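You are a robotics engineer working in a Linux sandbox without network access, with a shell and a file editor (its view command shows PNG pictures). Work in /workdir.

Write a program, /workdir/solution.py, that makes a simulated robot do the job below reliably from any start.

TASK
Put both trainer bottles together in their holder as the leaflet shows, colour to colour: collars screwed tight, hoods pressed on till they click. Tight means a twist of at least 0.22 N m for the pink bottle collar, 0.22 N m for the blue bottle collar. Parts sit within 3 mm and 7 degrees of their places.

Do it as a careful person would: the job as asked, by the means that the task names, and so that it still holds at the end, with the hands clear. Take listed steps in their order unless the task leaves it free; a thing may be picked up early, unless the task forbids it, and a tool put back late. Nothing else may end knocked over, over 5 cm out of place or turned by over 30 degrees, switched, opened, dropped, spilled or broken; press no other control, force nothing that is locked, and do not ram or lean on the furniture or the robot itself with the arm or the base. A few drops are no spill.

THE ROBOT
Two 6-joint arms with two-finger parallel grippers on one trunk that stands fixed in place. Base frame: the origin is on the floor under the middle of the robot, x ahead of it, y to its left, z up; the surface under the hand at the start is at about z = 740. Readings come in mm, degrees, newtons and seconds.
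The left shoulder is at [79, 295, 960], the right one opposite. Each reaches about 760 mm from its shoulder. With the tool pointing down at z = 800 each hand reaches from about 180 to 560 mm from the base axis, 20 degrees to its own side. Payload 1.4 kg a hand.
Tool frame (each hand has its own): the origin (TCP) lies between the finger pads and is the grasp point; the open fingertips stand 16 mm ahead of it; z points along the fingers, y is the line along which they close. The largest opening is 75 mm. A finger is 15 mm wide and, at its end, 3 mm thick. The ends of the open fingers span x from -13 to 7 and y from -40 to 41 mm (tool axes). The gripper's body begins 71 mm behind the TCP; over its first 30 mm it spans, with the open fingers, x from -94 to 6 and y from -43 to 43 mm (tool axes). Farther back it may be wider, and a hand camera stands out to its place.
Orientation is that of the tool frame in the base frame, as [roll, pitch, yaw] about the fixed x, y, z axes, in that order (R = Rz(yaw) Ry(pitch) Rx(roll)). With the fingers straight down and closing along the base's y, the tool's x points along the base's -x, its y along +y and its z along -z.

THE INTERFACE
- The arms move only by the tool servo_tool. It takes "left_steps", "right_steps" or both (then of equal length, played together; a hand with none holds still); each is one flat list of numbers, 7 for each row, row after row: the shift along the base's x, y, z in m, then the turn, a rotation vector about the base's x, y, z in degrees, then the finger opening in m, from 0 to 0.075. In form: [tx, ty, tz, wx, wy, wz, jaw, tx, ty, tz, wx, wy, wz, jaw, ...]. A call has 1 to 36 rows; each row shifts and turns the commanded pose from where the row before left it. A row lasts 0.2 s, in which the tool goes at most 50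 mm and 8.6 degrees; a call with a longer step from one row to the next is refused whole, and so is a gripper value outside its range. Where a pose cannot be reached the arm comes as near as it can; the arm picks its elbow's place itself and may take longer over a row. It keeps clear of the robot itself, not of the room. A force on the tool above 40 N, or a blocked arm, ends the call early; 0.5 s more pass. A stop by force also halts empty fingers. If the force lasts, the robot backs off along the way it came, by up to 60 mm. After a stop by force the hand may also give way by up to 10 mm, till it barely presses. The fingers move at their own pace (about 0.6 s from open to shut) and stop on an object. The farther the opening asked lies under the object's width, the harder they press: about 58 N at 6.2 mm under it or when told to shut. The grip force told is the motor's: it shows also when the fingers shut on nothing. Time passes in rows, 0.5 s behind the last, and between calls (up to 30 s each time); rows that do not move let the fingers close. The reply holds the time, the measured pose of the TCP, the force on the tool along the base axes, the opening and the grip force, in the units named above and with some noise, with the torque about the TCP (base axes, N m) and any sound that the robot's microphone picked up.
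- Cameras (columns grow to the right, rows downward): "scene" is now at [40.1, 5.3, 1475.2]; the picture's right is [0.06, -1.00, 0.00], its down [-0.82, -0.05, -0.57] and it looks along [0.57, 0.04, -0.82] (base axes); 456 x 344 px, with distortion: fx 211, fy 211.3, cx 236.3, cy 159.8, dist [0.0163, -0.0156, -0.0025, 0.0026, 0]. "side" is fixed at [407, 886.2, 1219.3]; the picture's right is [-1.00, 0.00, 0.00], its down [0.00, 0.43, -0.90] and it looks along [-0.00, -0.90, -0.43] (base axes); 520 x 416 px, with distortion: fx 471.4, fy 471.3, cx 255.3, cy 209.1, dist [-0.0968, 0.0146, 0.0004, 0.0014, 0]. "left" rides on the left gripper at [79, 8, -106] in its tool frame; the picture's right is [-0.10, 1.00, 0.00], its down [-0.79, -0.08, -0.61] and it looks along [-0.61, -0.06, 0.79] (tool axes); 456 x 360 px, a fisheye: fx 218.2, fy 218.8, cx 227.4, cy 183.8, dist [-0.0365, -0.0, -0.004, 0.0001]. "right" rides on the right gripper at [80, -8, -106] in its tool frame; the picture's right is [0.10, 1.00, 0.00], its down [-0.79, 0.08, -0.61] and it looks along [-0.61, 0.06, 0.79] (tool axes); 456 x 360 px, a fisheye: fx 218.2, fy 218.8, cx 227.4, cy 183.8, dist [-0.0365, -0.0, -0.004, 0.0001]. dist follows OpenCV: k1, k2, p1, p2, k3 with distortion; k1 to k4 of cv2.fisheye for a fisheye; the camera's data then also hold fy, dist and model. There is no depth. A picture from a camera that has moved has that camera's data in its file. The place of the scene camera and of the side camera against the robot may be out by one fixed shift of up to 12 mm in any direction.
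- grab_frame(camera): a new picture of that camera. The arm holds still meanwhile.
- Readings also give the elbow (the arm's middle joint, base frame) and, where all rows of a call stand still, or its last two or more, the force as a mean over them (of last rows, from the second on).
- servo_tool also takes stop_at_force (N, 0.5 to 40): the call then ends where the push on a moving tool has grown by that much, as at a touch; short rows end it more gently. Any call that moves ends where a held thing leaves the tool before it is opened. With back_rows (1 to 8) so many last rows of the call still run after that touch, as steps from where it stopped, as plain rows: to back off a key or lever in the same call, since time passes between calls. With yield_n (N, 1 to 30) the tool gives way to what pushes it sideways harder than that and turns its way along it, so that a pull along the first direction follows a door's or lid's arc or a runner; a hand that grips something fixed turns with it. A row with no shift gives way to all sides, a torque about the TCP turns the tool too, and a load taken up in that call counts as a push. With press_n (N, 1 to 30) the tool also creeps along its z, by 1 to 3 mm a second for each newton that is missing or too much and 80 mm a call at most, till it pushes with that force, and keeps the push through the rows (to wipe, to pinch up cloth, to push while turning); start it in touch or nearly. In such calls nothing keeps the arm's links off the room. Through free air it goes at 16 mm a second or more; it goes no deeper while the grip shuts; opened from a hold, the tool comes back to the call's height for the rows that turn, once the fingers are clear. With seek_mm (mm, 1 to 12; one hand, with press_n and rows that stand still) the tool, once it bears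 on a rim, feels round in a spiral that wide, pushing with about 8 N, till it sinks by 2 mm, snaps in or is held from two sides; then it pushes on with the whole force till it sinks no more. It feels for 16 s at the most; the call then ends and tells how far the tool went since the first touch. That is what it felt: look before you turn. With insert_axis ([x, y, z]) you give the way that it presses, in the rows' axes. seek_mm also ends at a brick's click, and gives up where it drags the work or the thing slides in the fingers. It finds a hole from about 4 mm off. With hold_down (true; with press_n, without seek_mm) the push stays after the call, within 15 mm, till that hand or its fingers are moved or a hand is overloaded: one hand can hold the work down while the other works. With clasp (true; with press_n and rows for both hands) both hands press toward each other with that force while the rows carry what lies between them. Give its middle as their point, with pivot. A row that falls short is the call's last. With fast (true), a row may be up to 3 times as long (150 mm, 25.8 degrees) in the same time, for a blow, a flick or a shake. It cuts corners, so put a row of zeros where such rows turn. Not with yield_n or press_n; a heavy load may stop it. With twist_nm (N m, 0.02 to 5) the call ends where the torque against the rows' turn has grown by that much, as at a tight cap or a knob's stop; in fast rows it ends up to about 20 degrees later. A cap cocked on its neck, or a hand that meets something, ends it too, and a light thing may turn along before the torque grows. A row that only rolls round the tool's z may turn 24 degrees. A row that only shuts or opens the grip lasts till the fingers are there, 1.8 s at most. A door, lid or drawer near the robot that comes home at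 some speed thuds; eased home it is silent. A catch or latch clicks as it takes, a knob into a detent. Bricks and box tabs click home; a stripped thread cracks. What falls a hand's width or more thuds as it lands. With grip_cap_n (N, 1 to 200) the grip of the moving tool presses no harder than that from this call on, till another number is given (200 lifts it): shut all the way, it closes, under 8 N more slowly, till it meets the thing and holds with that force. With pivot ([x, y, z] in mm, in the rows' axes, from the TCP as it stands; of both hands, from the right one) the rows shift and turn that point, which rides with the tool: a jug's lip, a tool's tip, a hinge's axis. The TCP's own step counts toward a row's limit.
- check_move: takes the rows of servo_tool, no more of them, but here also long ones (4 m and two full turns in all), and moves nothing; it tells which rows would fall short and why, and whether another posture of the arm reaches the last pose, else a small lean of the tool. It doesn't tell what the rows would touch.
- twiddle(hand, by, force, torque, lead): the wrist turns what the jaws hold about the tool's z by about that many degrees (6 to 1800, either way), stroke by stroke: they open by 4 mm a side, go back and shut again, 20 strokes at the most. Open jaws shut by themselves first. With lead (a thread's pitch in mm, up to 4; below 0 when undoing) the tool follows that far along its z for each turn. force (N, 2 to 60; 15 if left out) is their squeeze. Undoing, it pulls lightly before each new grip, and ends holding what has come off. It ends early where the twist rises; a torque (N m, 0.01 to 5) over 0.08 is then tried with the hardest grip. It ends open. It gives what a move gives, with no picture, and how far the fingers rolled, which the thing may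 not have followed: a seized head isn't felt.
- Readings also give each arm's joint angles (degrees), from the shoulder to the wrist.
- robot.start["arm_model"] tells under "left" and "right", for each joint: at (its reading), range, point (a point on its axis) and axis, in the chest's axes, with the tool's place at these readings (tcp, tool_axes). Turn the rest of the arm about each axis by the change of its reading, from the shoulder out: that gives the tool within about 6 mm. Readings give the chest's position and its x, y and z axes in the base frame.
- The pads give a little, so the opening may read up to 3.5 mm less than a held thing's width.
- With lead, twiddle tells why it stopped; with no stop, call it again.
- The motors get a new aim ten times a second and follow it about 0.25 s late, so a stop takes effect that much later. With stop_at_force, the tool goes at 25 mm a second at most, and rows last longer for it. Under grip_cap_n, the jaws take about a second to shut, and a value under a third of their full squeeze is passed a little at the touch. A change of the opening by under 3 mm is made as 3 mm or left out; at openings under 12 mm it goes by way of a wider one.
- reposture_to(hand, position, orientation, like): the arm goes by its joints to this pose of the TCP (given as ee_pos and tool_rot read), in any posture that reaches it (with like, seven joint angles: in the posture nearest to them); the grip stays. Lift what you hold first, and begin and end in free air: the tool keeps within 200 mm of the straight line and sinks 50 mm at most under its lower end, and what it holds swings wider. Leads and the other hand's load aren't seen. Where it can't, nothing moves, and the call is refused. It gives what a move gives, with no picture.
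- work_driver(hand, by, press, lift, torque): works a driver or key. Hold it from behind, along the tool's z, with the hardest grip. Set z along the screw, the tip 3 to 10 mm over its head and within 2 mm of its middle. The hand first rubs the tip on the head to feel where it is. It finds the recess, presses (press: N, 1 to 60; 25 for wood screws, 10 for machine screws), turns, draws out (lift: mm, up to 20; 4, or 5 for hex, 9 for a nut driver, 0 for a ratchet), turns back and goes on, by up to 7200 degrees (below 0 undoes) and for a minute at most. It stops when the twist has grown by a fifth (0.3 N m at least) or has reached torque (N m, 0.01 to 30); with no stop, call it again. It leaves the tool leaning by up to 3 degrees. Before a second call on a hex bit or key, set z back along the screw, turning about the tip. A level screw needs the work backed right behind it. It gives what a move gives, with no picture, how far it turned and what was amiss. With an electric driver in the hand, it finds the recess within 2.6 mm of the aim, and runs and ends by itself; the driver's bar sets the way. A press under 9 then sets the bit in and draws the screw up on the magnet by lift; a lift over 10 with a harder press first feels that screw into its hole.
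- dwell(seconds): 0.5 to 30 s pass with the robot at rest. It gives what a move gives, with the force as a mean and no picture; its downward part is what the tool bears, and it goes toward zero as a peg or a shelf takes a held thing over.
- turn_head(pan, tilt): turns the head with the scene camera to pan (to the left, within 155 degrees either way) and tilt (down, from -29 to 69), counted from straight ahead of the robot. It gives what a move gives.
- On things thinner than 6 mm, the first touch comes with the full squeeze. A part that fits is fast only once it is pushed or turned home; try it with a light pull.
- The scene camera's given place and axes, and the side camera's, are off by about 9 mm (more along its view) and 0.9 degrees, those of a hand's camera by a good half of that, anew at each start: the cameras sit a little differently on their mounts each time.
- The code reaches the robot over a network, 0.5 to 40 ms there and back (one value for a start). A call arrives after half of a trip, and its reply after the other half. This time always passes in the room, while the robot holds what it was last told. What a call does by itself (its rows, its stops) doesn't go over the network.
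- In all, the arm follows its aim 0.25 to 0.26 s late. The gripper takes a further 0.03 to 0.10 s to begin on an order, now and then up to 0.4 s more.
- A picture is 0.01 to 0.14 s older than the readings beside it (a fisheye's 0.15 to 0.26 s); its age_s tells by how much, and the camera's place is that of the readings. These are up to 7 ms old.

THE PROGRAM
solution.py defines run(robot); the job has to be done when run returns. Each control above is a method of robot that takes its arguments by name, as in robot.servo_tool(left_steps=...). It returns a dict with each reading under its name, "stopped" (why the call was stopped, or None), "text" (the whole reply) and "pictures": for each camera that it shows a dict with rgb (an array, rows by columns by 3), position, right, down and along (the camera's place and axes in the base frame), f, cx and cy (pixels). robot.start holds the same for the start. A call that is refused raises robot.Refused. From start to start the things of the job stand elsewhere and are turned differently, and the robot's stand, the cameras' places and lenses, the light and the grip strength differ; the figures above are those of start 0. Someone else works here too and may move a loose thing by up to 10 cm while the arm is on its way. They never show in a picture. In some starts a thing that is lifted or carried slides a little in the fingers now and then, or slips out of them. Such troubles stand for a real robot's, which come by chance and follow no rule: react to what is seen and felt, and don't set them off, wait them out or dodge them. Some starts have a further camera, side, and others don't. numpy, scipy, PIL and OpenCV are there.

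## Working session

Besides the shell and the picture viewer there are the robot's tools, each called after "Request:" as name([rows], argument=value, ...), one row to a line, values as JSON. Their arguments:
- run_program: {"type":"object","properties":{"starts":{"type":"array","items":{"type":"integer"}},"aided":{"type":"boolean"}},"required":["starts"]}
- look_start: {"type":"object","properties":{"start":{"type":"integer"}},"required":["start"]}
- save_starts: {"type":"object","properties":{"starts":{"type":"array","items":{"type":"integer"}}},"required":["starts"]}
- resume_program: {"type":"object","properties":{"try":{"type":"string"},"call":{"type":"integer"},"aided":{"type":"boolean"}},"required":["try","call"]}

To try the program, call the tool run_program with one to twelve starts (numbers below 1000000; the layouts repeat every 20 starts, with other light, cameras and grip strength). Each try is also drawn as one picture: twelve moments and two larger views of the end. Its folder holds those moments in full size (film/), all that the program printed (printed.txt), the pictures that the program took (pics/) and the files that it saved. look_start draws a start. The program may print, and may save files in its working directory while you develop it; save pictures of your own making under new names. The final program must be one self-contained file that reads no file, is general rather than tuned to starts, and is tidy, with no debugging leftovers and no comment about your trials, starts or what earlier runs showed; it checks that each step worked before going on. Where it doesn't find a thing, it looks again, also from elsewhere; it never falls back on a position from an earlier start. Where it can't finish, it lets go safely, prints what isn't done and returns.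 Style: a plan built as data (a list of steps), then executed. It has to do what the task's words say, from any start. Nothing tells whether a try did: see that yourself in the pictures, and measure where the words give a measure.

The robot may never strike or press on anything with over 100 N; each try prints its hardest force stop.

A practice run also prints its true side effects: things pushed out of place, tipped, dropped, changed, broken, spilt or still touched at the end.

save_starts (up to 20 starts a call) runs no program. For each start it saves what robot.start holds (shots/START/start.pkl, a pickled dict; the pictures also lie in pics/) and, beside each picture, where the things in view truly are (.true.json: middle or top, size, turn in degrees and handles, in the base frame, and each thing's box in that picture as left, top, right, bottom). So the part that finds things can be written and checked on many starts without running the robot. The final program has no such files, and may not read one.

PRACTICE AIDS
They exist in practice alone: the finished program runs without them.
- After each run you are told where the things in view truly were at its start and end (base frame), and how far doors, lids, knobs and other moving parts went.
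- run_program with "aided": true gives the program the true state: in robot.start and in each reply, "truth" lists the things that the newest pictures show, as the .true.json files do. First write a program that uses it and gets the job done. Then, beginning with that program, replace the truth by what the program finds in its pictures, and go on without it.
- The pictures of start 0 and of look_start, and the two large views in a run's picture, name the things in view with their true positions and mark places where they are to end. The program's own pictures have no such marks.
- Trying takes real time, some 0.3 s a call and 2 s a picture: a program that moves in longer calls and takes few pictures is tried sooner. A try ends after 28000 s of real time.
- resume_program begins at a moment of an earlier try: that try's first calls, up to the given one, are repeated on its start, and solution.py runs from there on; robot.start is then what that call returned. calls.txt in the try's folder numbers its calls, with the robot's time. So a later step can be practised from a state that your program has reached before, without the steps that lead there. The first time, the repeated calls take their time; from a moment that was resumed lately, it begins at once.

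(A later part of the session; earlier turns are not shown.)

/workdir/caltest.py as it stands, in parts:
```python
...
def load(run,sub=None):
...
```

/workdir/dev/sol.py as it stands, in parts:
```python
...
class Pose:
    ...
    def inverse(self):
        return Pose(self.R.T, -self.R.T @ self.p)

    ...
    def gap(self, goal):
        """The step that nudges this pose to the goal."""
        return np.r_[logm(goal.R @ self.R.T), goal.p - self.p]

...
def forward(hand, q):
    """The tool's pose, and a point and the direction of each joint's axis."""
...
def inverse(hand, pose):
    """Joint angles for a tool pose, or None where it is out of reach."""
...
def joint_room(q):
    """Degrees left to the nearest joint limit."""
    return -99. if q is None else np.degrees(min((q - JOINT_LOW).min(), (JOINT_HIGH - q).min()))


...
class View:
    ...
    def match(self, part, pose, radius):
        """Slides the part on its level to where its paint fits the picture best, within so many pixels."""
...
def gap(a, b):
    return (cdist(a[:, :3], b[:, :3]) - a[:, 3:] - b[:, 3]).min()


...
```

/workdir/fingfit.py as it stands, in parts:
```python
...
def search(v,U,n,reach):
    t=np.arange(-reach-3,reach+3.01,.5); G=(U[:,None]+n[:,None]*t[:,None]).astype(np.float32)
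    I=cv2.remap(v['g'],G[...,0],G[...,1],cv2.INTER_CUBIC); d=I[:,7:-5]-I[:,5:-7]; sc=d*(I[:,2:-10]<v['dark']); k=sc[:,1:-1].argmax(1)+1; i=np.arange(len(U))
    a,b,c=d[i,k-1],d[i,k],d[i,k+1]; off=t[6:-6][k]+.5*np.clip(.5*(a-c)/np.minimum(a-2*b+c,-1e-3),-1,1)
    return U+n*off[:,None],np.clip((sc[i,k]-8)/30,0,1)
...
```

```bash
cd /workdir; ls -la runs/022_start92 runs/021_start84 | head -50; for s in 92 95 85 91; do echo "--- $s"; awk '/===== tighten/{f=1} f' runs/022_start$s/out.txt | grep -v "^  wring" | cut -c1-210 | awk '/RECOVER/{exit} {print}' | tail -22; done
```

```text
runs/021_start84:
total 15480
drwxr-xr-x  2 agent agent     4096 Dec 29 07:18 .
drwxr-xr-x 99 agent agent     4096 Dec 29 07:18 ..
-rw-r--r--  1 agent agent    10721 Jan  1  1970 calls.txt
-rw-r--r--  1 agent agent  1433133 Jan  1  1970 film.png
-rw-r--r--  1 agent agent 10213907 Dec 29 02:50 looks.pkl
-rw-r--r--  1 agent agent    34719 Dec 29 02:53 out.txt
-rw-r--r--  1 agent agent      241 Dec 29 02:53 printed.txt
-rw-r--r--  1 agent agent   109340 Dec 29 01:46 solution.py
-rw-r--r--  1 agent agent  2112166 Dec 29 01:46 start.pkl
-rw-r--r--  1 agent agent   158276 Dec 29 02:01 state_fail_fit_pink_teat_146.pkl
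-rw-r--r--  1 agent agent   158768 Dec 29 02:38 state_fail_tighten_pink_collar_373.pkl
-rw-r--r--  1 agent agent   158449 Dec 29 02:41 state_fail_tighten_pink_collar_403.pkl
-rw-r--r--  1 agent agent   158768 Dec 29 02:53 state_fail_tighten_pink_collar_471.pkl
-rw-r--r--  1 agent agent   157777 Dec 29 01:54 state_fit_blue_bottle.pkl
-rw-r--r--  1 agent agent   157610 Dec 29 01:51 state_fit_pink_bottle.pkl
-rw-r--r--  1 agent agent   158611 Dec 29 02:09 state_fit_pink_collar.pkl
-rw-r--r--  1 agent agent   157943 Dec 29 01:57 state_fit_pink_ring.pkl
-rw-r--r--  1 agent agent   158116 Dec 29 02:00 state_fit_pink_straw.pkl
-rw-r--r--  1 agent agent   158275 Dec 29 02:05 state_fit_pink_teat.pkl
-rw-r--r--  1 agent agent   158612 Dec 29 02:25 state_screw_down_pink_collar.pkl
-rw-r--r--  1 agent agent   157450 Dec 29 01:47 state_survey.pkl

runs/022_start92:
total 15808
drwxr-xr-x  2 agent agent     4096 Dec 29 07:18 .
drwxr-xr-x 99 agent agent     4096 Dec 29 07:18 ..
-rw-r--r--  1 agent agent    11547 Jan  1  1970 calls.txt
-rw-r--r--  1 agent agent  1496473 Jan  1  1970 film.png
-rw-r--r--  1 agent agent 10803496 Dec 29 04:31 looks.pkl
-rw-r--r--  1 agent agent    35922 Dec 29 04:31 out.txt
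-rw-r--r--  1 agent agent      166 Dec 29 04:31 printed.txt
-rw-r--r--  1 agent agent   109480 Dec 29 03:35 solution.py
-rw-r--r--  1 agent agent  2112166 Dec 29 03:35 start.pkl
-rw-r--r--  1 agent agent   158768 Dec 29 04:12 state_fail_tighten_pink_collar_362.pkl
-rw-r--r--  1 agent agent   158768 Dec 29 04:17 state_fail_tighten_pink_collar_419.pkl
-rw-r--r--  1 agent agent   157777 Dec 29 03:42 state_fit_blue_bottle.pkl
-rw-r--r--  1 agent agent   157610 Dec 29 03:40 state_fit_pink_bottle.pkl
-rw-r--r--  1 agent agent   158611 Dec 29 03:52 state_fit_pink_collar.pkl
-rw-r--r--  1 agent agent   157943 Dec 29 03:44 state_fit_pink_ring.pkl
-rw-r--r--  1 agent agent   158116 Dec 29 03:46 state_fit_pink_straw.pkl
-rw-r--r--  1 agent agent   158275 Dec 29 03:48 state_fit_pink_teat.pkl
-rw-r--r--  1 agent agent   158612 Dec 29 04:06 state_screw_down_pink_collar.pkl
-rw-r--r--  1 agent agent   157450 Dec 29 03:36 state_survey.pkl
--- 92
     T  we [512.1  55.8 754. ] y160 t0 bo [512.  56. 804.] y41 t0 ri [511.  56. 812.] y-38 t0 te [512.  56. 881.] y29 t0 co [512.  56. 857.] y-174 t0
  look 318 l pwe10 pbo9 pri8 pte6 pco10 bri9 
   fingers left 0 60 n321 z 865.0 lag [-3.7 -4.2 -4.2] [-0.1  1.8 -0.4] F [-0.4, 0.4, 0.8] T [0.02, 0.02, -0.01] w 51.2 g 59.9
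   twisted n323 z 864.1 lag [-5.1 -3.7 -6.6] [ 1.5  1.5 -1.1] F [-3.1, -0.7, -0.3] T [-0.01, -0.07, 0.05] w 51.2 g 60.2
   fingers left 68.5 None n325 z 867.4 lag [-1.5 -3.2 -2.5] [ 0.9  0.6 -0.5] F [3.5, -0.4, -0.2] T [-0.03, 0.02, -0.03] w 68.0 g 0.1
  handles 84.9
     T  we [512.1  55.8 754. ] y160 t0 bo [513.  56. 804.] y-15 t0 ri [513.  56. 812.] y-94 t0 te [513.  56. 881.] y-27 t0 co [513.  56. 857.] y130 t0
  look 332 l pwe9 pbo8 pri9 pte8 pco8 bwe9 bbo8 bte10 bco10 
  look 334 l pwe9 pbo6 pri10 pte7 pco9 bwe8 bbo8 bri9 bte10 bco9 bho10 
  look 336 l pwe7 pbo7 pri8 pte7 pco9 bwe9 bbo9 bri9 bte10 bco10 bho10 
  look 339 r pwe9 pbo9 pri9 pte6 pco7 bwe10 bbo9 
  look 341 r pwe9 pbo9 pri8 pte7 pco9 bwe10 bbo9 
  look 343 r pwe10 pbo9 pri9 pte7 pco8 bwe10 bbo10 
   fingers right 0 60 n344 z 862.5 lag [1.4 2.7 1.7] [ 0.9 -0.8  0.9] F [0.1, 0.3, 0.9] T [-0.02, -0.05, 0.02] w 50.8 g 60.2
   fingers left 0 16 n347 z 811.6 lag [-3.1 -3.9 -3.9] [-1.5 -0.4  0.6] F [-2.3, 0.4, 1.9] T [0.01, 0.03, -0.04] w 53.1 g 14.7
   fingers left 70 None n354 z 811.6 lag [-3.  -3.8 -4.1] [-1.5 -0.1  0.8] F [0.5, 0.6, -1.0] T [0.0, -0.05, -0.04] w 70.3 g 0.1
   twisted n354 z 849.3 lag [-18.3 -34.2 -45.3] [-12.    6.2  -4.1] F [2.2, 1.3, 22.1] T [-0.07, 0.21, 0.14] w 50.8 g 60.2
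   TEXT 356 ["right hand out of reach, approached as far as the arm can: row 1 (row 1: the arm can't take that pose from this posture; short by 0.0 mm and 4.0 degrees)"]
   fingers right 68.5 None n357 z 861.3 lag [0. 0. 0.] [0. 0. 0.] F [0.2, 0.1, 0.2] T [-0.01, 0.01, 0.02] w 69.0 g 0.1
  look 359 r pwe9 pbo9 pri4 pte9 pco5 bwe10 bbo10 
  FAIL tighten pink collar the right hand does not get to the pink collar 
#### state fail_tighten_pink_collar_362 call 362 t=431.7
--- 95
===== tighten blue collar call 288 t=331.9 cpu=30
  handles 116.6
     T  we [338.2  -3.5 754. ] y-176 t0 bo [338.  -3. 804.] y58 t0 ri [338.  -3. 812.] y116 t0 te [338.  -3. 881.] y58 t0 co [338.  -3. 857.] y-157 t0
  look 295 r pwe8 pbo8 pri7 pte9 pco9 pho10 bwe7 bbo8 bri9 bte9 bco9 
  look 297 r pwe8 pbo8 pri9 pte10 pco7 pho10 bwe5 bbo5 bri9 bte9 bco8 
  look 299 r pwe8 pbo8 pst9 pte9 pco7 pho10 bwe4 bbo3 bri9 bte8 bco8 
  look 300 l pwe8 pbo9 bwe9 bbo8 bri9 bte9 bco9 
  look 302 l pwe9 pbo9 bwe9 bbo9 bri8 bte9 bco10 bho10 
  look 304 l pwe9 pbo8 bwe9 bbo9 bri9 bte7 bco10 bho10 
   fingers left 0 60 n305 z 866.1 lag [ 1.  -0.9 -0.4] [-0.5  0.4 -0.1] F [-0.7, -0.2, 1.1] T [0.04, 0.02, -0.04] w 50.5 g 54.0
   fingers right 0 16 n308 z 812.6 lag [-0.8  0.9  0.8] [-0.1 -0.1 -0.2] F [-0.8, -0.7, 0.9] T [-0.06, -0.06, 0.02] w 53.0 g 13.3
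   fingers right 70 None n316 z 813.0 lag [-1.3  0.4  0.4] [-0.1 -0.2 -0.2] F [0.4, -0.5, -0.2] T [-0.03, 0.01, -0.01] w 69.8 g 0.1
   twisted n316 z 855.3 lag [-37.1  44.7 -40.2] [11.7 10.2  0.7] F [-0.4, -2.9, 17.2] T [-0.13, -0.1, 0.09] w 50.5 g 53.7
   TEXT 318 ["left hand out of reach, approached as far as the arm can: row 1 (row 1: the arm can't take that pose from this posture; short by 0.0 mm and 3.0 degrees)"]
   fingers left 68.5 None n319 z 865.1 lag [0. 0. 0.] [0. 0. 0.] F [0.3, 0.7, -1.1] T [-0.01, -0.02, 0.02] w 68.5 g 0.1
  look 321 l pwe10 pbo9 bwe9 bbo9 bri5 bte7 bco8 bho10 
  FAIL tighten blue collar the left hand does not get to the blue collar 
#### state fail_tighten_blue_collar_324 call 324 t=379.2
--- 85
  look 356 r pwe9 pbo8 pri9 pte7 pco5 
  look 358 r pwe9 pbo8 pri9 pte6 pco7 
  look 360 r pwe9 pbo8 pri9 pte6 pco7 
   fingers right 0 60 n361 z 866.1 lag [ 0.6  1.8 -1.1] [-0.5  1.1  0.9] F [1.9, 0.0, 1.0] T [-0.03, 0.01, 0.0] w 49.9 g 58.1
   fingers left 0 16 n364 z 813.0 lag [-5.2  0.6  0. ] [-0.6  0.4 -0.4] F [0.4, -0.1, 0.6] T [0.07, 0.02, 0.05] w 52.4 g 10.8
   fingers left 70 None n373 z 812.7 lag [-5.4  0.3 -0.3] [-0.6  0.6  0.2] F [-4.4, 1.8, 1.1] T [0.02, -0.02, -0.01] w 70.2 g 0.0
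   twisted n373 z 856.6 lag [-30.  -29.6 -32.4] [-10.1   9.5  -2.8] F [2.1, 2.1, 16.2] T [0.25, 0.09, 0.12] w 49.9 g 58.0
   fingers right 68.5 None n375 z 860.6 lag [-1.7  0.6 -4.2] [-1.3  1.5  0.5] F [0.2, -0.1, 0.6] T [0.04, -0.02, 0.0] w 68.1 g 0.0
  look 377 r pwe8 pbo7 pri5 pte6 pco7 
   fingers right 0 60 n379 z 865.6 lag [ 0.1  2.2 -1.6] [-0.6  1.1  1. ] F [0.6, 0.9, 1.2] T [-0.01, 0.02, 0.01] w 50.4 g 57.8
   fingers left 0 16 n382 z 812.9 lag [-5.1  1.1 -0.4] [-0.5  0.5 -0. ] F [4.2, 0.4, 0.3] T [0.08, -0.05, 0.06] w 51.5 g 11.6
   fingers left 0 21 n383 z 812.7 lag [-4.8  1.  -0.1] [-0.3  0.4  0.1] F [-4.6, 0.8, 0.4] T [-0.2, -0.04, 0.04] w 50.1 g 17.6
   fingers left 0 26 n384 z 813.8 lag [-5.2  1.  -1.3] [0.2 0.5 0. ] F [3.1, 0.0, 0.9] T [0.11, 0.1, -0.15] w 51.1 g 31.4
   fingers left 0 32 n385 z 814.0 lag [-5.2  1.3 -1.5] [0.3 0.4 0. ] F [2.3, 0.4, 2.8] T [0.23, 0.01, -0.04] w 51.8 g 34.2
   fingers left 0 40 n386 z 814.0 lag [-4.9  1.5 -1.5] [ 0.2  0.3 -0. ] F [0.5, -1.0, -0.4] T [-0.23, 0.04, -0.02] w 51.8 g 34.6
   fingers left 0 60 n387 z 814.3 lag [-4.5  1.7 -1.8] [0.2 0.2 0. ] F [-1.2, -0.7, 1.6] T [0.14, -0.05, 0.0] w 51.3 g 56.5
   fingers left 70 None n388 z 814.0 lag [-4.2  1.5 -1.5] [ 0.  0. -0.] F [-1.3, -0.5, 0.0] T [-0.02, 0.0, 0.0] w 70.4 g 0.0
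   twisted n388 z 858.5 lag [-18.1 -22.9 -29.8] [-9.3  6.1 -1.8] F [-1.3, -4.6, 24.2] T [0.16, -0.12, 0.0] w 50.4 g 57.1
   fingers right 68.5 None n390 z 860.5 lag [ 0.   2.  -2.2] [-0.9  1.2  0.8] F [-3.2, -0.3, 0.4] T [0.0, 0.0, -0.01] w 68.3 g 0.0
  look 393 r pwe0 pbo1 pri0 pte0 pco0 
  FAIL tighten pink collar the pink collar is not where it was 
#### state fail_tighten_pink_collar_393 call 393 t=450.2
--- 91
   fingers right 0 16 n390 z 810.5 lag [1.  0.7 3.9] [-0.8 -0.2 -0.1] F [0.0, 0.7, 1.5] T [0.05, -0.15, -0.03] w 52.4 g 13.6
   fingers right 0 21 n391 z 810.5 lag [0.7 0.8 3.9] [-0.8 -0.2 -0.2] F [-2.6, 0.4, 0.1] T [0.02, -0.08, -0.12] w 52.2 g 19.5
   fingers right 0 26 n392 z 810.5 lag [0.8 0.7 3.9] [-0.8 -0.2 -0.2] F [-0.3, -0.7, 1.4] T [-0.05, -0.12, -0.06] w 52.0 g 24.6
   fingers right 0 32 n393 z 810.5 lag [0.8 0.5 3.9] [-0.7 -0.3 -0.2] F [-0.5, 0.3, 0.5] T [-0.04, -0.13, -0.09] w 52.0 g 29.2
   fingers right 0 40 n394 z 810.5 lag [0.8 0.3 3.9] [-0.7 -0.3 -0.2] F [-0.7, 1.1, 0.7] T [-0.02, -0.14, -0.09] w 51.8 g 40.0
   fingers right 0 60 n395 z 810.5 lag [0.8 0.2 3.9] [-0.7 -0.3 -0.1] F [-0.3, 0.3, 0.9] T [-0.04, -0.16, -0.07] w 51.7 g 49.4
   fingers right 70 None n396 z 810.3 lag [1.6 0.4 4.1] [-0.8 -0.2  0. ] F [0.6, 0.3, -1.4] T [0.02, 0.01, -0.05] w 69.7 g 0.0
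   twisted n396 z 853.6 lag [-29.4  43.6 -40.6] [11.8  7.9 -1.9] F [0.3, -1.0, 15.7] T [-0.38, -0.29, 0.0] w 50.0 g 49.8
   fingers left 68.5 None n398 z 863.7 lag [ -6.5   4.3 -10.5] [ 1.3  1.3 -0.6] F [-0.8, -0.3, 0.0] T [0.03, 0.05, -0.02] w 68.9 g 0.0
  look 400 l pwe9 pbo6 pri5 pte7 pco10 bwe10 bbo9 bst9 bte4 bco10 bho10 
   fingers left 0 60 n403 z 866.0 lag [ 0.2 -2.   1.3] [-1.1  0.  -0.6] F [0.7, 0.4, 0.6] T [0.02, 0.01, 0.01] w 49.9 g 49.7
   fingers right 0 16 n406 z 811.3 lag [0.6 0.3 3. ] [-0.7  0.  -0.4] F [-0.7, 0.7, -0.1] T [0.05, 0.03, -0.08] w 51.7 g 14.5
   fingers right 0 21 n415 z 811.0 lag [ 0.2 -0.1  3.4] [-0.7 -0.5  0.1] F [-4.0, 3.8, -0.6] T [0.03, 0.02, -0.37] w 51.3 g 19.2
   fingers right 70 None n417 z 810.9 lag [-0.1  0.1  3.5] [-0.7 -0.4  0.1] F [-0.8, 0.4, -0.5] T [0.03, 0.0, 0.01] w 70.4 g 0.1
   twisted n417 z 858.9 lag [-16.4  22.9 -26.4] [ 6.2  4.6 -1.5] F [-0.4, 0.4, 10.6] T [-0.3, -0.08, 0.04] w 49.9 g 50.4
   fingers left 68.5 None n419 z 862.3 lag [-1.9  0.7 -3.6] [ 0.2  0.6 -0.3] F [0.5, -0.6, 0.7] T [-0.08, 0.01, 0.01] w 68.8 g 0.0
  look 421 l pwe7 pbo6 pri5 pte8 pco10 bwe10 bbo9 bst9 bte4 bco10 bho10 
   fingers left 0 60 n424 z 865.5 lag [-0.9 -2.   1.9] [-1.   0.2 -0.5] F [1.4, -1.9, 1.1] T [0.02, -0.03, -0.02] w 50.8 g 49.7
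   fingers right 0 16 n427 z 810.4 lag [0.2 1.4 4.2] [-0.6 -0.   0.1] F [2.9, -3.3, 1.3] T [-0.01, 0.01, 0.0] w 43.9 g 12.3
   fingers right 70 None n428 z 811.0 lag [-0.7  0.3  3.4] [-0.6  0.1 -0.4] F [-0.5, 0.0, 0.8] T [-0.01, -0.03, -0.01] w 69.8 g 0.1
  FAIL tighten pink collar the fingers did not get the pink bottle 
#### state fail_tighten_pink_collar_428 call 428 t=515.3
```

```bash
cd /workdir; cat > t_fx.py <<'E'
import sys,re,glob,numpy as np
for d in sorted(glob.glob(f'runs/{sys.argv[1]}_*')):
    out=[];step=None;last=None;acc={}
    for l in open(d+'/out.txt'):
        if l.startswith('====='): w=l.split(); step=w[1]+('_'+w[3] if w[1]=='fit' else ''); col=w[2]; acc.setdefault(step,[np.zeros(2),0,0,float(w[6][2:]),0])
        if l.startswith('  handles'): acc[step][2]+=1
        m=re.search(r'T\s+we \[\s*(\S+)\s+(\S+)\s+\S+\s*\] y(\S+)',l)
        if m:
            y=float(m[3]); c=np.array([float(m[1]),float(m[2])])-np.array([np.cos(np.radians(y)),np.sin(np.radians(y))])*(-65 if col=='pink' else 65)
            if last is not None: acc[step][0]+=c-last[0]; acc[step][1]+=y-last[1]
            last=c,y
        m=re.match(r'#### state \S+ call \d+ t=(\S+)',l)
        if m and step: acc[step][4]=float(m[1])
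    print(d[5:],' | '.join(f'{k} {v[0].round().astype(int)} {v[1]:.0f}° n{v[2]} {v[4]-v[3]:.0f}s' for k,v in acc.items() if k in('fit_collar','screw_down','tighten','align','fit_hood','check')))
E
python3 t_fx.py 022; python3 t_fx.py 021
```

```text
022_start84 fit_collar [0 0] 0° n0 40s | screw_down [0 0] 0° n8 137s | tighten [ 5 -6] 3° n2 125s
022_start85 fit_collar [0 0] 0° n0 42s | screw_down [0 0] 0° n8 143s | tighten [ -7 -15] 5° n3 223s
022_start86 fit_collar [0 0] 0° n0 39s | screw_down [ 0 -1] 0° n9 168s | tighten [ 3 -4] -2° n2 140s
022_start87 fit_collar [0 0] 0° n0 70s | screw_down [1 0] 0° n8 132s | tighten [ -2 -12] 5° n1 149s
022_start88 fit_collar [0 0] 0° n0 38s | screw_down [0 0] 0° n8 139s | tighten [-1 -2] 1° n2 116s
022_start89 fit_collar [0 0] 0° n0 66s | screw_down [-1 -1] 0° n9 161s | tighten [ 1 -2] -1° n2 138s
022_start90 fit_collar [0 0] 0° n0 40s | screw_down [0 0] 0° n8 128s | tighten [ -2 -10] 0° n2 132s
022_start91 fit_collar [0 2] -1° n0 39s | screw_down [ 0 -1] 0° n8 130s | tighten [-9 13] -6° n5 159s
022_start92 fit_collar [0 0] 0° n0 36s | screw_down [0 0] 0° n9 164s | tighten [ 0 -1] 0° n4 137s
022_start93 fit_collar [0 0] 0° n0 53s | screw_down [1 0] 0° n7 111s | tighten [-3 -9] 4° n2 153s
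022_start94 fit_collar [0 0] 0° n0 50s | screw_down [0 0] 0° n8 148s | tighten [ 0 -4] -2° n2 137s
022_start95 fit_collar [0 0] 0° n0 41s | screw_down [0 1] 0° n8 126s | tighten [-1 -4] 1° n3 208s
021_start84 fit_collar [0 0] 0° n0 39s | screw_down [1 0] 0° n7 122s | tighten [ 3 -7] 3° n4 241s
021_start85 fit_collar [0 0] 0° n0 42s | screw_down [0 0] 0° n7 135s | tighten [-2 -6] 2° n4 263s
021_start86 fit_collar [0 0] 0° n0 40s | screw_down [0 0] 0° n8 141s | tighten [ 2 -4] -2° n2 303s
021_start87 fit_collar [1 0] 0° n0 44s | screw_down [0 0] 0° n8 142s | tighten [ -6 -23] 11° n6 221s
021_start88 fit_collar [0 0] 0° n0 38s | screw_down [0 0] 0° n7 126s | tighten [ -6 -15] 7° n2 275s
021_start89 fit_collar [ 0 -1] 0° n0 46s | screw_down [0 0] 0° n9 159s | tighten [-1 -8] -3° n5 295s
021_start90 fit_collar [0 0] 0° n0 39s | screw_down [0 0] 0° n8 131s | tighten [  0 -12] 0° n2 292s
021_start91 fit_collar [0 0] 0° n0 39s | screw_down [0 0] 0° n8 134s | tighten [-7  8] -5° n4 100s
021_start92 fit_collar [0 0] 0° n0 36s | screw_down [-1  0] 0° n8 141s | tighten [ 0 -2] -1° n4 270s
021_start93 fit_collar [0 0] 0° n0 53s | screw_down [0 0] 0° n7 114s | tighten [ 0 -2] 1° n1 145s
021_start94 fit_collar [0 0] 0° n0 49s | screw_down [0 0] 0° n8 146s | tighten [0 0] 0° n3 235s
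021_start95 fit_collar [0 0] 0° n0 42s | screw_down [0 0] 0° n7 118s | tighten [1 4] -1° n4 223s
```

```bash
cd /workdir; sed -n '350,365p' runs/022_start92/calls.txt; grep -a -h "TEXT\|STOP" runs/022_*/out.txt | cut -c1-220 | sort | awk '{$2="";print}' | sort | uniq -c | sort -rn | head -20; echo; grep -a -A2 "^   twisted" runs/022_start9[1-5]/out.txt | grep -v "look\|^--\|handles\|####\|  T " | cut -c17-150 | awk '/twisted/{t=$0;next} {print t; print $0}' | grep -A1 "lag \[.\{0,16\}-[3-9][0-9]\.[0-9]\]" | grep -v "^--" | tail -70
```

```text
350 418.1 s servo_tool
351 419.4 s servo_tool
352 420.7 s servo_tool
353 422.0 s servo_tool
354 423.3 s servo_tool
355 424.4 s servo_tool
356 426.2 s servo_tool
357 427.3 s servo_tool
358 428.6 s servo_tool
359 428.6 s grab_frame
360 429.9 s servo_tool
361 430.8 s servo_tool
362 431.7 s servo_tool
363 433.2 s servo_tool
364 434.6 s servo_tool
365 438.8 s servo_tool
     18 TEXT  ["stopped in row 4 (left hand): the force on the tool changed by as much as was asked; the commanded pose now lies on the row's line, as far along as the tool got"]
     18 STOP  stopped in row 4 (left hand): the force on the tool changed by as much as was asked; the commanded pose now lies on the row's line, as far along as the tool got
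      7 TEXT  ['stopped in row 3 (left hand): the held thing left the tool; the commanded pose is now the measured one']
      7 TEXT  ["stopped in row 4 (right hand): the force on the tool changed by as much as was asked; the commanded pose now lies on the row's line, as far along as the tool got"]
      7 STOP  stopped in row 4 (right hand): the force on the tool changed by as much as was asked; the commanded pose now lies on the row's line, as far along as the tool got
      7 STOP  stopped in row 3 (left hand): the held thing left the tool; the commanded pose is now the measured one
      6 TEXT  ["stopped in row 5 (right hand): the force on the tool changed by as much as was asked; the commanded pose now lies on the row's line, as far along as the tool got"]
      6 STOP  stopped in row 5 (right hand): the force on the tool changed by as much as was asked; the commanded pose now lies on the row's line, as far along as the tool got
      5 TEXT  ["stopped in row 5 (left hand): the force on the tool changed by as much as was asked; the commanded pose now lies on the row's line, as far along as the tool got"]
      5 TEXT  ["stopped in row 3 (left hand): the force on the tool changed by as much as was asked; the commanded pose now lies on the row's line, as far along as the tool got"]
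      5 STOP  stopped in row 5 (left hand): the force on the tool changed by as much as was asked; the commanded pose now lies on the row's line, as far along as the tool got
      5 STOP  stopped in row 3 (left hand): the force on the tool changed by as much as was asked; the commanded pose now lies on the row's line, as far along as the tool got
      4 TEXT  ["stopped in row 3 (right hand): the force on the tool changed by as much as was asked; the commanded pose now lies on the row's line, as far along as the tool got"]
      4 STOP  stopped in row 3 (right hand): the force on the tool changed by as much as was asked; the commanded pose now lies on the row's line, as far along as the tool got
      3 TEXT  ["stopped in row 6 (left hand): the force on the tool changed by as much as was asked; the commanded pose now lies on the row's line, as far along as the tool got"]
      3 STOP  stopped in row 6 (left hand): the force on the tool changed by as much as was asked; the commanded pose now lies on the row's line, as far along as the tool got
      2 TEXT  ["stopped in row 6 (right hand): the force on the tool changed by as much as was asked; the commanded pose now lies on the row's line, as far along as the tool got"]
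      2 TEXT  ["right hand out of reach, approached as far as the arm can: row 1 (row 1: the arm can't take that pose from this posture; short by 0.0 mm and 3.0 degrees)"]
      2 STOP  stopped in row 6 (right hand): the force on the tool changed by as much as was asked; the commanded pose now lies on the row's line, as far along as the tool got
      1 TEXT  ['stopped in row 5 (left hand): the held thing left the tool; the commanded pose is now the measured one']

/out.txt:   twisted n349 z 854.3 lag [-31.5  51.2 -47.7] [13.7  9.1 -1. ] F [0.6, -1.5, 19.6] T [-0.12, 0.14, 0.04] w 49.9 g 50.1
/out.txt-   fingers left 68.5 None n351 z 865.5 lag [ -4.7   7.2 -11.8] [ 1.7  1.6 -0.3] F [-0.4, 0.4, 0.1] T [0.01, 0.02, 0.02] w 68.
/out.txt:   twisted n380 z 853.2 lag [-31.7  49.9 -45.1] [13.3  8.9 -1.8] F [1.9, -4.5, 13.1] T [-0.39, -0.12, 0.07] w 50.6 g 49.6
/out.txt-   fingers left 68.5 None n382 z 862.7 lag [ -4.    5.9 -10.1] [ 1.9  1.7 -0.4] F [0.3, -0.8, 0.1] T [0.06, -0.02, -0.03] w 6
/out.txt:   twisted n396 z 853.6 lag [-29.4  43.6 -40.6] [11.8  7.9 -1.9] F [0.3, -1.0, 15.7] T [-0.38, -0.29, 0.0] w 50.0 g 49.8
/out.txt-   fingers left 68.5 None n398 z 863.7 lag [ -6.5   4.3 -10.5] [ 1.3  1.3 -0.6] F [-0.8, -0.3, 0.0] T [0.03, 0.05, -0.02] w 6
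/out.txt:   twisted n428 z 854.3 lag [-27.5  42.7 -38.5] [11.5  7.8 -1.2] F [1.0, -2.8, 12.6] T [-0.29, -0.18, 0.0] w 50.6 g 48.6
/out.txt-   fingers left 68.5 None n430 z 864.1 lag [ -5.6   4.9 -10.3] [ 1.5  2.  -0.7] F [0.8, 0.6, -0.6] T [0.01, 0.0, -0.02] w 68.
/out.txt:   twisted n428 z 854.3 lag [-27.5  42.7 -38.5] [11.5  7.8 -1.2] F [1.0, -2.8, 12.6] T [-0.29, -0.18, 0.0] w 50.6 g 48.6
/out.txt-      pink well [308.9 -94.1 741.3] lean 0.2 yaw -14 true [324.8 -90.3 754. ] [740.0, 768.0] 35.0 0
/out.txt:   twisted n354 z 849.3 lag [-18.3 -34.2 -45.3] [-12.    6.2  -4.1] F [2.2, 1.3, 22.1] T [-0.07, 0.21, 0.14] w 50.8 g 60.2
/out.txt-   TEXT 356 ["right hand out of reach, approached as far as the arm can: row 1 (row 1: the arm can't take that pose from this
/out.txt:   twisted n354 z 849.3 lag [-18.3 -34.2 -45.3] [-12.    6.2  -4.1] F [2.2, 1.3, 22.1] T [-0.07, 0.21, 0.14] w 50.8 g 60.2
/out.txt-   fingers right 68.5 None n357 z 861.3 lag [0. 0. 0.] [0. 0. 0.] F [0.2, 0.1, 0.2] T [-0.01, 0.01, 0.02] w 69.0 g 0.1
/out.txt:   twisted n411 z 851.4 lag [-11.6 -35.7 -43.5] [-13.    4.3  -3.7] F [1.9, 1.1, 21.0] T [0.07, 0.25, 0.11] w 49.8 g 60.2
/out.txt-   TEXT 413 ["right hand out of reach, approached as far as the arm can: row 1 (row 1: the arm can't take that pose from this
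/out.txt:   twisted n411 z 851.4 lag [-11.6 -35.7 -43.5] [-13.    4.3  -3.7] F [1.9, 1.1, 21.0] T [0.07, 0.25, 0.11] w 49.8 g 60.2
/out.txt-   fingers right 68.5 None n414 z 863.5 lag [0. 0. 0.] [0. 0. 0.] F [0.0, 0.4, -0.1] T [0.04, -0.01, -0.01] w 69.0 g 0.0
/out.txt:   twisted n468 z 849.6 lag [-16.4 -33.4 -44.3] [-12.5   5.6  -4.7] F [0.3, 0.9, 18.6] T [0.37, 0.08, 0.07] w 50.2 g 59.9
/out.txt-   fingers right 68.5 None n470 z 861.2 lag [ -4.1  -3.8 -12. ] [-1.8  1.1 -0.4] F [0.4, -0.6, -0.2] T [0.03, -0.03, -0.01] w
/out.txt:   twisted n483 z 854.2 lag [-11.8 -28.5 -43.4] [-11.1   3.9  -2.9] F [0.1, -3.9, 26.4] T [0.15, 0.21, -0.09] w 49.8 g 60.0
/out.txt-   fingers right 68.5 None n485 z 859.2 lag [-2.8 -0.8 -5.1] [-0.7  0.   0.1] F [-3.8, -0.9, 0.8] T [0.04, 0.0, 0.01] w 69.0 
/out.txt:   twisted n334 z 856.6 lag [-23.6 -53.6 -38.9] [-12.9   6.9  -2.2] F [2.8, 3.6, 15.5] T [0.23, -0.01, 0.17] w 49.9 g 51.8
/out.txt-   fingers right 68.5 None n336 z 858.7 lag [-0.4 -3.7 -2.2] [-0.1 -0.1  0.1] F [0.6, 0.1, -0.1] T [0.05, 0.04, 0.01] w 69.0 
/out.txt:   twisted n348 z 858.6 lag [-10.7 -38.3 -30.2] [-9.8  2.9 -2. ] F [-0.6, -1.5, 19.5] T [0.09, 0.06, 0.04] w 50.4 g 50.5
/out.txt-   fingers right 68.5 None n350 z 866.5 lag [-2.8 -7.6 -8.1] [-1.2  0.5  0.2] F [-0.6, -0.6, -0.6] T [0.0, -0.02, 0.0] w 68.3
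/out.txt:   twisted n393 z 856.9 lag [-14.9 -45.1 -31.5] [-11.8   4.9  -3.2] F [0.6, 1.9, 14.1] T [0.2, 0.07, 0.17] w 50.8 g 52.1
/out.txt-   fingers right 68.5 None n395 z 855.6 lag [ 3.4 -1.8  1.2] [ 0.5 -0.   0.1] F [1.3, 0.9, -0.2] T [0.03, 0.01, 0.02] w 68.8 
/out.txt:   twisted n316 z 855.3 lag [-37.1  44.7 -40.2] [11.7 10.2  0.7] F [-0.4, -2.9, 17.2] T [-0.13, -0.1, 0.09] w 50.5 g 53.7
/out.txt-   TEXT 318 ["left hand out of reach, approached as far as the arm can: row 1 (row 1: the arm can't take that pose from this 
/out.txt:   twisted n316 z 855.3 lag [-37.1  44.7 -40.2] [11.7 10.2  0.7] F [-0.4, -2.9, 17.2] T [-0.13, -0.1, 0.09] w 50.5 g 53.7
/out.txt-   fingers left 68.5 None n319 z 865.1 lag [0. 0. 0.] [0. 0. 0.] F [0.3, 0.7, -1.1] T [-0.01, -0.02, 0.02] w 68.5 g 0.1
/out.txt:   twisted n391 z 855.3 lag [-30.5 -38.6 -31.7] [-10.5   8.3  -3.5] F [0.1, -0.6, 18.5] T [0.22, -0.23, 0.08] w 49.9 g 53.7
/out.txt-   fingers right 68.5 None n393 z 864.0 lag [-5.  -6.4 -8.7] [-1.8  1.1 -0.3] F [-0.3, 0.3, 0.5] T [0.0, 0.02, -0.02] w 68.8 
/out.txt:   twisted n444 z 857.8 lag [-30.3 -38.1 -30.7] [-10.4   8.2  -3.9] F [-1.3, 0.7, 18.7] T [0.15, -0.29, 0.12] w 50.2 g 53.9
/out.txt-   fingers right 68.5 None n446 z 865.4 lag [-4.6 -5.8 -7.6] [-1.6  0.9 -0.4] F [0.7, 0.3, -0.1] T [0.0, 0.01, -0.02] w 68.2 
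```

```bash
cd /workdir; sed -n 1,110p src/b_arm.py; cat > /tmp/a.py <<'E'
import sys,pickle,glob; sys.path.insert(0,'/workdir/dev')
from sol import *
np.set_printoptions(precision=1,suppress=True,linewidth=200)
for f,h in (('022_start92/state_fail_tighten_pink_collar_362','right'),('022_start92/state_fail_tighten_pink_collar_419','right'),('022_start95/state_fail_tighten_blue_collar_324','left'),('022_start85/state_fail_tighten_pink_collar_393','right')):
    d=pickle.load(open(f'/workdir/runs/{f}.pkl','rb')); q=d['world']['q'][h][0]; a=Pose(*d['aim'][h]); g=forward(h,q)[0].gap(a)
    print(f,np.degrees(q),'room',joint_room(q),'lag',g[3:],np.degrees(g[:3]),'aim q',np.degrees(inverse(h,a)))
E
python3 /tmp/a.py
```

```text
# ---------------------------------------------------------------- the arms and their cameras

FINGER_FRONT, FINGER_TIP = 7.1, 15.5
FINGER_THICKNESS = ([-72, -62, -50, -35, -20, -12, -4, 5, 15], [28, 27.5, 23.35, 17.18, 10.86, 7.49, 5.86, 4.3, 2.5])
FINGER_BACK = ([-72, -45, -35, -25, -15, -5, 5, 15], [-80, -48.12, -40.49, -33.64, -27.12, -20.77, -13.78, -4.33])
LINK_WEIGHTS = np.array([14.4, 9.6, 4.6, 3.9, 6.9])


class Lens:
    """A fisheye lens."""

    def __init__(self, picture):
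        self.f = np.array([picture["f"], picture["fy"]])
        self.centre = np.array([picture["cx"], picture["cy"]])
        self.k = np.array(picture["dist"], float)
        self.size = picture["rgb"].shape[:2]
        v, u = np.indices(self.size)
        self.lit = ((np.hypot(u - self.centre[0], v - self.centre[1]) < self.f[0])
                    & (u > 3) & (v > 3) & (u < self.size[1] - 4) & (v < self.size[0] - 4))

    def stretch(self, angle):
        a, k = np.minimum(angle * angle, 2.2), self.k
        return 1 + a * (k[0] + a * (k[1] + a * (k[2] + a * k[3])))

    def project(self, X):
        r = np.hypot(X[..., 0], X[..., 1]) + 1e-9
        angle = np.arctan2(r, X[..., 2])
        return X[..., :2] * (angle * self.stretch(angle) / r)[..., None] * self.f + self.centre

    def rays(self, pixels):
        m = (pixels - self.centre) / self.f
        angle = r = norm(m)[..., None] + 1e-12
        for _ in range(8):
            angle = r / self.stretch(angle)
        return np.concatenate([m * np.sin(angle) / r, np.cos(angle)], -1)


def sample(image, pixels, how=cv2.INTER_LINEAR):
    pixels = pixels.astype(np.float32)
    return cv2.remap(image, pixels[..., 0], pixels[..., 1], how, borderMode=cv2.BORDER_REPLICATE)


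def peaks(score, strength):
    """For each row the column of the best score, and the fraction of a column to the strength's crest."""
    k = score[:, 1:-1].argmax(1) + 1
    a, b, c = (strength[np.arange(len(k)), k + d] for d in (-1, 0, 1))
    return k, np.clip(.5 * (a - c) / np.minimum(a - 2 * b + c, -1e-3), -1, 1)


class Arm:
    """Tells where the tool and its camera truly are at given joint readings.

    The errors x are: joint offsets, sag under gravity, shift and tilt of the arm's foot,
    turn and shift of the camera on its mount, and a small rest that changes with the posture.
    """
    OFFSET, SAG, FOOT, TILT, MOUNT, REST = (slice(0, 6), slice(6, 10), slice(10, 13), slice(13, 15),
                                            slice(15, 21), slice(21, 27))
    SIZE = 27
    MEAN = np.r_[np.zeros(6), np.radians([.05, .05, .42, .42]), np.zeros(17)]
    SPREAD = np.r_[np.radians([1.5, 1.5, 1.5, 3, 3, 3, .04, .08, .15, .3]), 10, 7, 6,
                   np.radians([.7, .7, .45, .45, .45]), 6, 6, 6, np.radians([.12] * 3), .6, .6, .6]

    def __init__(self, hand, start):
        picture = start["pictures"][hand]
        u, _, v = np.linalg.svd(np.array([picture["right"], picture["down"], picture["along"]], float).T)
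        self.hand, self.lens, self.x = hand, Lens(picture), self.MEAN.copy()
        self.nominal_mount = read_pose(start, hand).inverse() @ Pose(u @ v, np.array(picture["position"], float))
        self.q, self.jaw = read_joints(start, hand), start[hand + "_gripper_width"]
        self.white_balance = np.ones(3, np.float32)

    def fit_white_balance(self, shots):
        pixels = np.concatenate([shot.rgb[::3, ::3].reshape(-1, 3) for shot in shots])
        pixels = pixels[pixels.max(1) < 250]
        white = pixels[pixels.min(1) >= np.percentile(pixels.min(1), 92)].mean(0)
        self.white_balance = (white.mean() / white).astype(np.float32)

    def gravity(self, q):
        """Torques (N m) of the arm's weight on the four joints that sag."""
        tool, points, axes = forward(self.hand, q)
        centres = np.r_[(points[1:4] + points[2:5]) / 2, [points[4], points[4] + 80 * tool.R[:, 2]]]
        arms = np.array([LINK_WEIGHTS[j - 1:] @ (centres[j - 1:] - points[j]) for j in range(1, 5)]) / 1000
        return arms[:, 0] * axes[1:5, 1] - arms[:, 1] * axes[1:5, 0]

    def bend(self, q):
        return self.x[self.OFFSET] + np.r_[0, self.x[self.SAG] * self.gravity(q), 0]

    def foot(self):
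        level = Pose(np.eye(3), self.x[self.FOOT])
        return level.turned(expm(np.r_[self.x[self.TILT], 0]), shoulder(self.hand))

    def tool(self, q=None):
        q = self.q if q is None else q
        return (self.foot() @ forward(self.hand, q + self.bend(q))[0]).nudged(self.x[self.REST])

    def mount(self):
        return self.nominal_mount.nudged(self.x[self.MOUNT])

    def camera(self, q=None):
        return self.tool(q) @ self.mount()

    def joints_for(self, pose):
        """The joint readings at which the tool truly has this pose, or None."""
        true = inverse(self.hand, self.foot().inverse() @ pose.nudged(-self.x[self.REST]))
        return None if true is None else true - self.bend(true - self.x[self.OFFSET])

    def twists(self, q=None):
        """How the tool and the camera move with each of the errors."""
        q = self.q if q is None else q
        tool, points, axes = forward(self.hand, q + self.bend(q))
        J = np.zeros((6, self.SIZE))
022_start92/state_fail_tighten_pink_collar_362 [ 26.7  53.   65.9  30.2 -52.1 -56.5] room 35.8878518835296 lag [ 4.7  7.9 13.4] [ 0.1 -0.   0.3] aim q [ 27.2  54.3  60.4  34.1 -52.1 -56.1]
022_start92/state_fail_tighten_pink_collar_419 [ 26.8  53.   65.5  29.7 -52.1 -55.8] room 35.91587020211711 lag [ 4.   5.7 12.4] [-0.2  0.2 -0. ] aim q [ 27.2  54.   60.7  33.4 -51.8 -55.2]
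022_start95/state_fail_tighten_blue_collar_324 [-43.7   8.3 136.7 -14.5  13.8   8.9] room 38.32711498337282 lag [ 5.1 -8.3 11.1] [-0.1  0.2  0.1] aim q [-44.    8.3 133.4 -11.3  13.5   8.4]
022_start85/state_fail_tighten_pink_collar_393 [ 23.4  25.9  96.1  26.6 -39.3 -51.2] room 48.68144069729073 lag [-0.7  1.7 -2.4] [-1.   1.2  0.9] aim q [ 23.7  27.4  93.7  29.6 -39.2 -52.1]
```

```bash
cd /workdir; grep -a -H "out of reach" runs/0*/out.txt | cut -c1-230 | head -40; awk '/state fail_tighten_pink_collar_362/{f=1} f' runs/022_start92/out.txt | grep -v "^  wring\|^      " | cut -c1-180 | head -50
```

```text
runs/011_start44/out.txt:   TEXT 454 ["right hand out of reach, approached as far as the arm can: row 8 (row 8: the arm would meet the robot's body; short by 3.0 mm and 4.0 degrees)"]
runs/012_start44/out.txt:   TEXT 542 ["right hand out of reach, approached as far as the arm can: row 1 (row 1: the arm can't take that pose from this posture; short by 0.0 mm and 4.0 degrees)"]
runs/013_start64/out.txt:   TEXT 117 ["right hand out of reach, approached as far as the arm can: row 5 (row 5: the arm would meet the robot's body; short by 14.0 mm and 6.0 degrees)"]
runs/013_start64/out.txt:   TEXT 119 ["right hand out of reach, approached as far as the arm can: row 3 (row 3: the arm would meet the robot's body; short by 5.0 mm and 1.0 degrees)"]
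runs/013_start64/out.txt:   TEXT 121 ["right hand out of reach, approached as far as the arm can: row 1 (row 1: the arm would meet the robot's body; short by 30.0 mm and 7.0 degrees)"]
runs/013_start64/out.txt:   TEXT 123 ["right hand out of reach, approached as far as the arm can: row 1 (row 1: the arm would meet the robot's body; short by 34.0 mm and 8.0 degrees)"]
runs/013_start64/out.txt:   TEXT 125 ["right hand out of reach, approached as far as the arm can: row 1 (row 1: the arm would meet the robot's body; short by 31.0 mm and 7.0 degrees)"]
runs/013_start64/out.txt:   TEXT 127 ["right hand out of reach, approached as far as the arm can: row 1 (row 1: the arm would meet the robot's body; short by 29.0 mm and 7.0 degrees)"]
runs/013_start67/out.txt:   TEXT 84 ["left hand out of reach, approached as far as the arm can: row 6 (row 6: the arm would meet the robot's body; short by 4.0 mm and 0.0 degrees)"]
runs/013_start67/out.txt:   TEXT 85 ["left hand out of reach, approached as far as the arm can: row 1 (row 1: the arm would meet the robot's body; short by 23.0 mm and 1.0 degrees)"]
runs/013_start67/out.txt:   TEXT 86 ["left hand out of reach, approached as far as the arm can: row 1 (row 1: the arm would meet the robot's body; short by 44.0 mm and 3.0 degrees)"]
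runs/013_start67/out.txt:   TEXT 87 ["left hand out of reach, approached as far as the arm can: row 1 (row 1: the arm would meet the robot's body; short by 40.0 mm and 2.0 degrees)"]
runs/013_start67/out.txt:   TEXT 88 ["left hand out of reach, approached as far as the arm can: row 1 (row 1: the arm would meet the robot's body; short by 42.0 mm and 3.0 degrees)"]
runs/013_start67/out.txt:   TEXT 89 ["left hand out of reach, approached as far as the arm can: row 1 (row 1: the arm would meet the robot's body; short by 44.0 mm and 3.0 degrees)"]
runs/013_start71/out.txt:   TEXT 30 ["right hand out of reach, approached as far as the arm can: row 11 (row 11: the arm would meet the robot's body; short by 5.0 mm and 3.0 degrees)"]
runs/013_start71/out.txt:   TEXT 36 ['right hand out of reach, approached as far as the arm can: row 2 (row 2: joint 4 at its end (1 is at the shoulder); short by 9.0 mm and 6.0 degrees)']
runs/013_start71/out.txt:   TEXT 38 ['right hand out of reach, approached as far as the arm can: row 1 (row 1: joint 4 at its end (1 is at the shoulder); short by 37.0 mm and 5.0 degrees)']
runs/021_start91/out.txt:   TEXT 384 ["left hand out of reach, approached as far as the arm can: row 1 (row 1: the arm can't take that pose from this posture; short by 0.0 mm and 4.0 degrees)"]
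runs/021_start92/out.txt:   TEXT 381 ["right hand out of reach, approached as far as the arm can: row 1 (row 1: the arm can't take that pose from this posture; short by 0.0 mm and 4.0 degrees)"]
runs/021_start95/out.txt:   TEXT 365 ["left hand out of reach, approached as far as the arm can: row 1 (row 1: the arm can't take that pose from this posture; short by 0.0 mm and 3.0 degrees)"]
runs/021_start95/out.txt:   TEXT 442 ["left hand out of reach, approached as far as the arm can: row 1 (row 1: the arm can't take that pose from this posture; short by 0.0 mm and 3.0 degrees)"]
runs/021_start95/out.txt:   TEXT 470 ['left hand out of reach, approached as far as the arm can: row 1 (row 1: joint 6 at its end (1 is at the shoulder); short by 2.0 mm and 3.0 degrees)']
runs/021_start95/out.txt:  FAIL tighten blue collar the left arm did not get through: out of reach 
runs/022_start90/out.txt:   TEXT 341 ["right hand out of reach, approached as far as the arm can: row 1 (row 1: the arm can't take that pose from this posture; short by 0.0 mm and 3.0 degrees)"]
runs/022_start92/out.txt:   TEXT 356 ["right hand out of reach, approached as far as the arm can: row 1 (row 1: the arm can't take that pose from this posture; short by 0.0 mm and 4.0 degrees)"]
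runs/022_start92/out.txt:   TEXT 413 ["right hand out of reach, approached as far as the arm can: row 1 (row 1: the arm can't take that pose from this posture; short by 0.0 mm and 3.0 degrees)"]
runs/022_start95/out.txt:   TEXT 318 ["left hand out of reach, approached as far as the arm can: row 1 (row 1: the arm can't take that pose from this posture; short by 0.0 mm and 3.0 degrees)"]
#### state fail_tighten_pink_collar_362 call 362 t=431.7
  RECOVER 362
===== tighten pink collar call 384 t=458.0 cpu=36
  handles 82.2
     T  we [512.1  55.8 754. ] y160 t0 bo [512.  56. 804.] y-18 t0 ri [513.  56. 812.] y-97 t0 te [513.  56. 881.] y-30 t0 co [512.  56. 857.] y127 t0
  look 389 l pwe9 pbo8 pri9 pte9 pco8 bwe9 bbo9 bte10 bco10 
  look 391 l pwe8 pbo7 pri10 pte8 pco9 bwe9 bbo9 bri9 bte10 bco10 bho10 
  look 393 l pwe6 pbo7 pri9 pte9 pco9 bwe9 bbo9 bri9 bte10 bco10 bho10 
  look 396 r pwe9 pbo9 pri9 pte7 pco8 bwe10 bbo9 
  look 398 r pwe8 pbo8 pri9 pte9 pco9 bwe9 bbo9 
  look 400 r pwe10 pbo9 pri9 pte9 pco7 bwe10 bbo10 
   fingers right 0 60 n401 z 863.6 lag [ 0.6 -0.2  0.6] [ 0.4 -0.   0.8] F [0.8, 1.2, 1.0] T [-0.04, 0.03, -0.02] w 49.8 g 60.0
   fingers left 0 16 n404 z 810.5 lag [-2.9 -3.3 -2.9] [-2.  -0.4  0.4] F [1.9, 0.4, 1.2] T [0.23, 0.0, -0.03] w 52.8 g 14.0
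   fingers left 70 None n411 z 810.2 lag [-1.6 -2.8 -2.6] [-1.9 -0.   0.5] F [3.0, 0.8, -1.4] T [-0.01, -0.01, -0.01] w 70.0 g 0.1
   twisted n411 z 851.4 lag [-11.6 -35.7 -43.5] [-13.    4.3  -3.7] F [1.9, 1.1, 21.0] T [0.07, 0.25, 0.11] w 49.8 g 60.2
   TEXT 413 ["right hand out of reach, approached as far as the arm can: row 1 (row 1: the arm can't take that pose from this posture; short by 0.0 mm and 3.0 degrees)"]
   fingers right 68.5 None n414 z 863.5 lag [0. 0. 0.] [0. 0. 0.] F [0.0, 0.4, -0.1] T [0.04, -0.01, -0.01] w 69.0 g 0.0
  look 416 r pwe9 pbo7 pri3 pte9 pco4 bwe10 bbo10 
  FAIL tighten pink collar the right hand does not get to the pink collar 
#### state fail_tighten_pink_collar_419 call 419 t=504.8
  RECOVER 419
===== tighten pink collar call 441 t=529.3 cpu=42
  handles 78.3
     T  we [512.1  54.8 754. ] y160 t0 bo [512.  55. 804.] y-21 t0 ri [512.  56. 812.] y-101 t0 te [512.  55. 881.] y-34 t0 co [512.  55. 857.] y124 t0
  look 446 l pwe9 pbo8 pri10 pte9 pco8 bwe9 bbo9 bte9 bco9 
  look 448 l pwe9 pbo6 pri10 pte9 pco9 bwe8 bbo9 bri9 bte9 bco10 bho10 
  look 450 l pwe7 pbo6 pri10 pte9 pco8 bwe9 bbo9 bri8 bte9 bco10 bho10 
  look 453 r pwe8 pbo9 pri9 pte8 pco7 bwe9 bbo9 
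  look 455 r pwe9 pbo9 pri9 pte9 pco9 bwe10 bbo9 
  look 457 r pwe9 pbo10 pri9 pte9 pco9 bwe10 bbo10 
   fingers right 0 60 n458 z 861.8 lag [-1.   1.4 -0. ] [ 0.2 -0.2  0.5] F [2.9, 0.5, 0.6] T [-0.1, -0.06, -0.02] w 50.2 g 60.5
   fingers left 0 16 n461 z 811.5 lag [-3.9 -3.7 -3.8] [-1.5 -0.3  0.4] F [-0.6, -0.8, 0.0] T [0.01, 0.02, 0.01] w 52.8 g 14.6
   fingers left 70 None n468 z 809.8 lag [-2.6 -3.7 -2.1] [-1.5 -0.2  0.4] F [-0.4, -0.2, -0.4] T [0.01, 0.01, -0.01] w 70.0 g 0.1
   twisted n468 z 849.6 lag [-16.4 -33.4 -44.3] [-12.5   5.6  -4.7] F [0.3, 0.9, 18.6] T [0.37, 0.08, 0.07] w 50.2 g 59.9
   fingers right 68.5 None n470 z 861.2 lag [ -4.1  -3.8 -12. ] [-1.8  1.1 -0.4] F [0.4, -0.6, -0.2] T [0.03, -0.03, -0.01] w 68.0 g 0.1
  look 472 r pwe9 pbo8 pri6 pte9 pco8 bwe9 bbo9 
   fingers right 0 60 n474 z 864.3 lag [-1.8  1.1 -2.2] [ 0.1 -0.2  0.5] F [0.8, 0.9, -0.6] T [-0.03, 0.0, 0.01] w 49.8 g 60.0
   fingers left 0 16 n477 z 811.5 lag [-3.4 -4.  -3.8] [-1.6 -0.4  0.7] F [-4.0, -0.5, 0.1] T [-0.1, -0.01, -0.02] w 52.8 g 14.3
   fingers left 0 21 n478 z 811.5 lag [-2.6 -3.  -3.6] [-1.4 -0.4  0.6] F [-4.8, -0.2, -0.5] T [-0.25, -0.17, 0.19] w 52.1 g 18.6
   fingers left 0 26 n479 z 811.6 lag [-3.  -3.4 -3.7] [-1.6 -0.4  0.7] F [-4.3, -1.5, -0.4] T [-0.04, -0.11, 0.0] w 51.8 g 21.9
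   fingers left 0 32 n480 z 811.2 lag [-2.8 -3.4 -3.5] [-1.4 -0.5  0.6] F [-4.9, -0.8, 0.0] T [0.0, -0.05, 0.02] w 50.8 g 29.7
   fingers left 0 40 n481 z 811.3 lag [-2.8 -3.5 -3.7] [-1.5 -0.5  0.7] F [-4.8, 0.4, -0.7] T [-0.12, 0.03, -0.02] w 50.5 g 33.3
   fingers left 0 60 n482 z 813.2 lag [-3.3 -2.9 -5.5] [-1.  -0.4  0.5] F [2.0, -0.4, -0.3] T [-0.05, 0.16, -0.3] w 52.5 g 59.9
   fingers left 70 None n483 z 813.2 lag [-3.6 -2.5 -5.5] [-1.  -0.2  0.5] F [-0.3, 0.0, -0.2] T [0.01, -0.04, -0.03] w 69.6 g 0.1
   twisted n483 z 854.2 lag [-11.8 -28.5 -43.4] [-11.1   3.9  -2.9] F [0.1, -3.9, 26.4] T [0.15, 0.21, -0.09] w 49.8 g 60.0
   fingers right 68.5 None n485 z 859.2 lag [-2.8 -0.8 -5.1] [-0.7  0.   0.1] F [-3.8, -0.9, 0.8] T [0.04, 0.0, 0.01] w 69.0 g 0.1
  look 487 r pwe9 pbo9 pri4 pte9 pco9 bwe10 bbo10 
   fingers right 0 60 n489 z 865.1 lag [-2.9 -0.3 -3.2] [0.  0.  0.5] F [1.8, 0.6, 0.4] T [0.02, 0.0, -0.05] w 50.2 g 60.5
   fingers left 0 16 n492 z 813.2 lag [-3.1 -2.4 -5.5] [-0.9 -0.5  0.6] F [0.1, -0.3, 0.0] T [-0.01, 0.01, -0.06] w 52.1 g 12.9
   fingers left 0 21 n502 z 813.2 lag [-2.5 -2.3 -5.5] [-0.9  0.   0.8] F [1.6, 0.3, 0.8] T [-0.04, -0.01, -0.23] w 51.5 g 16.7
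```

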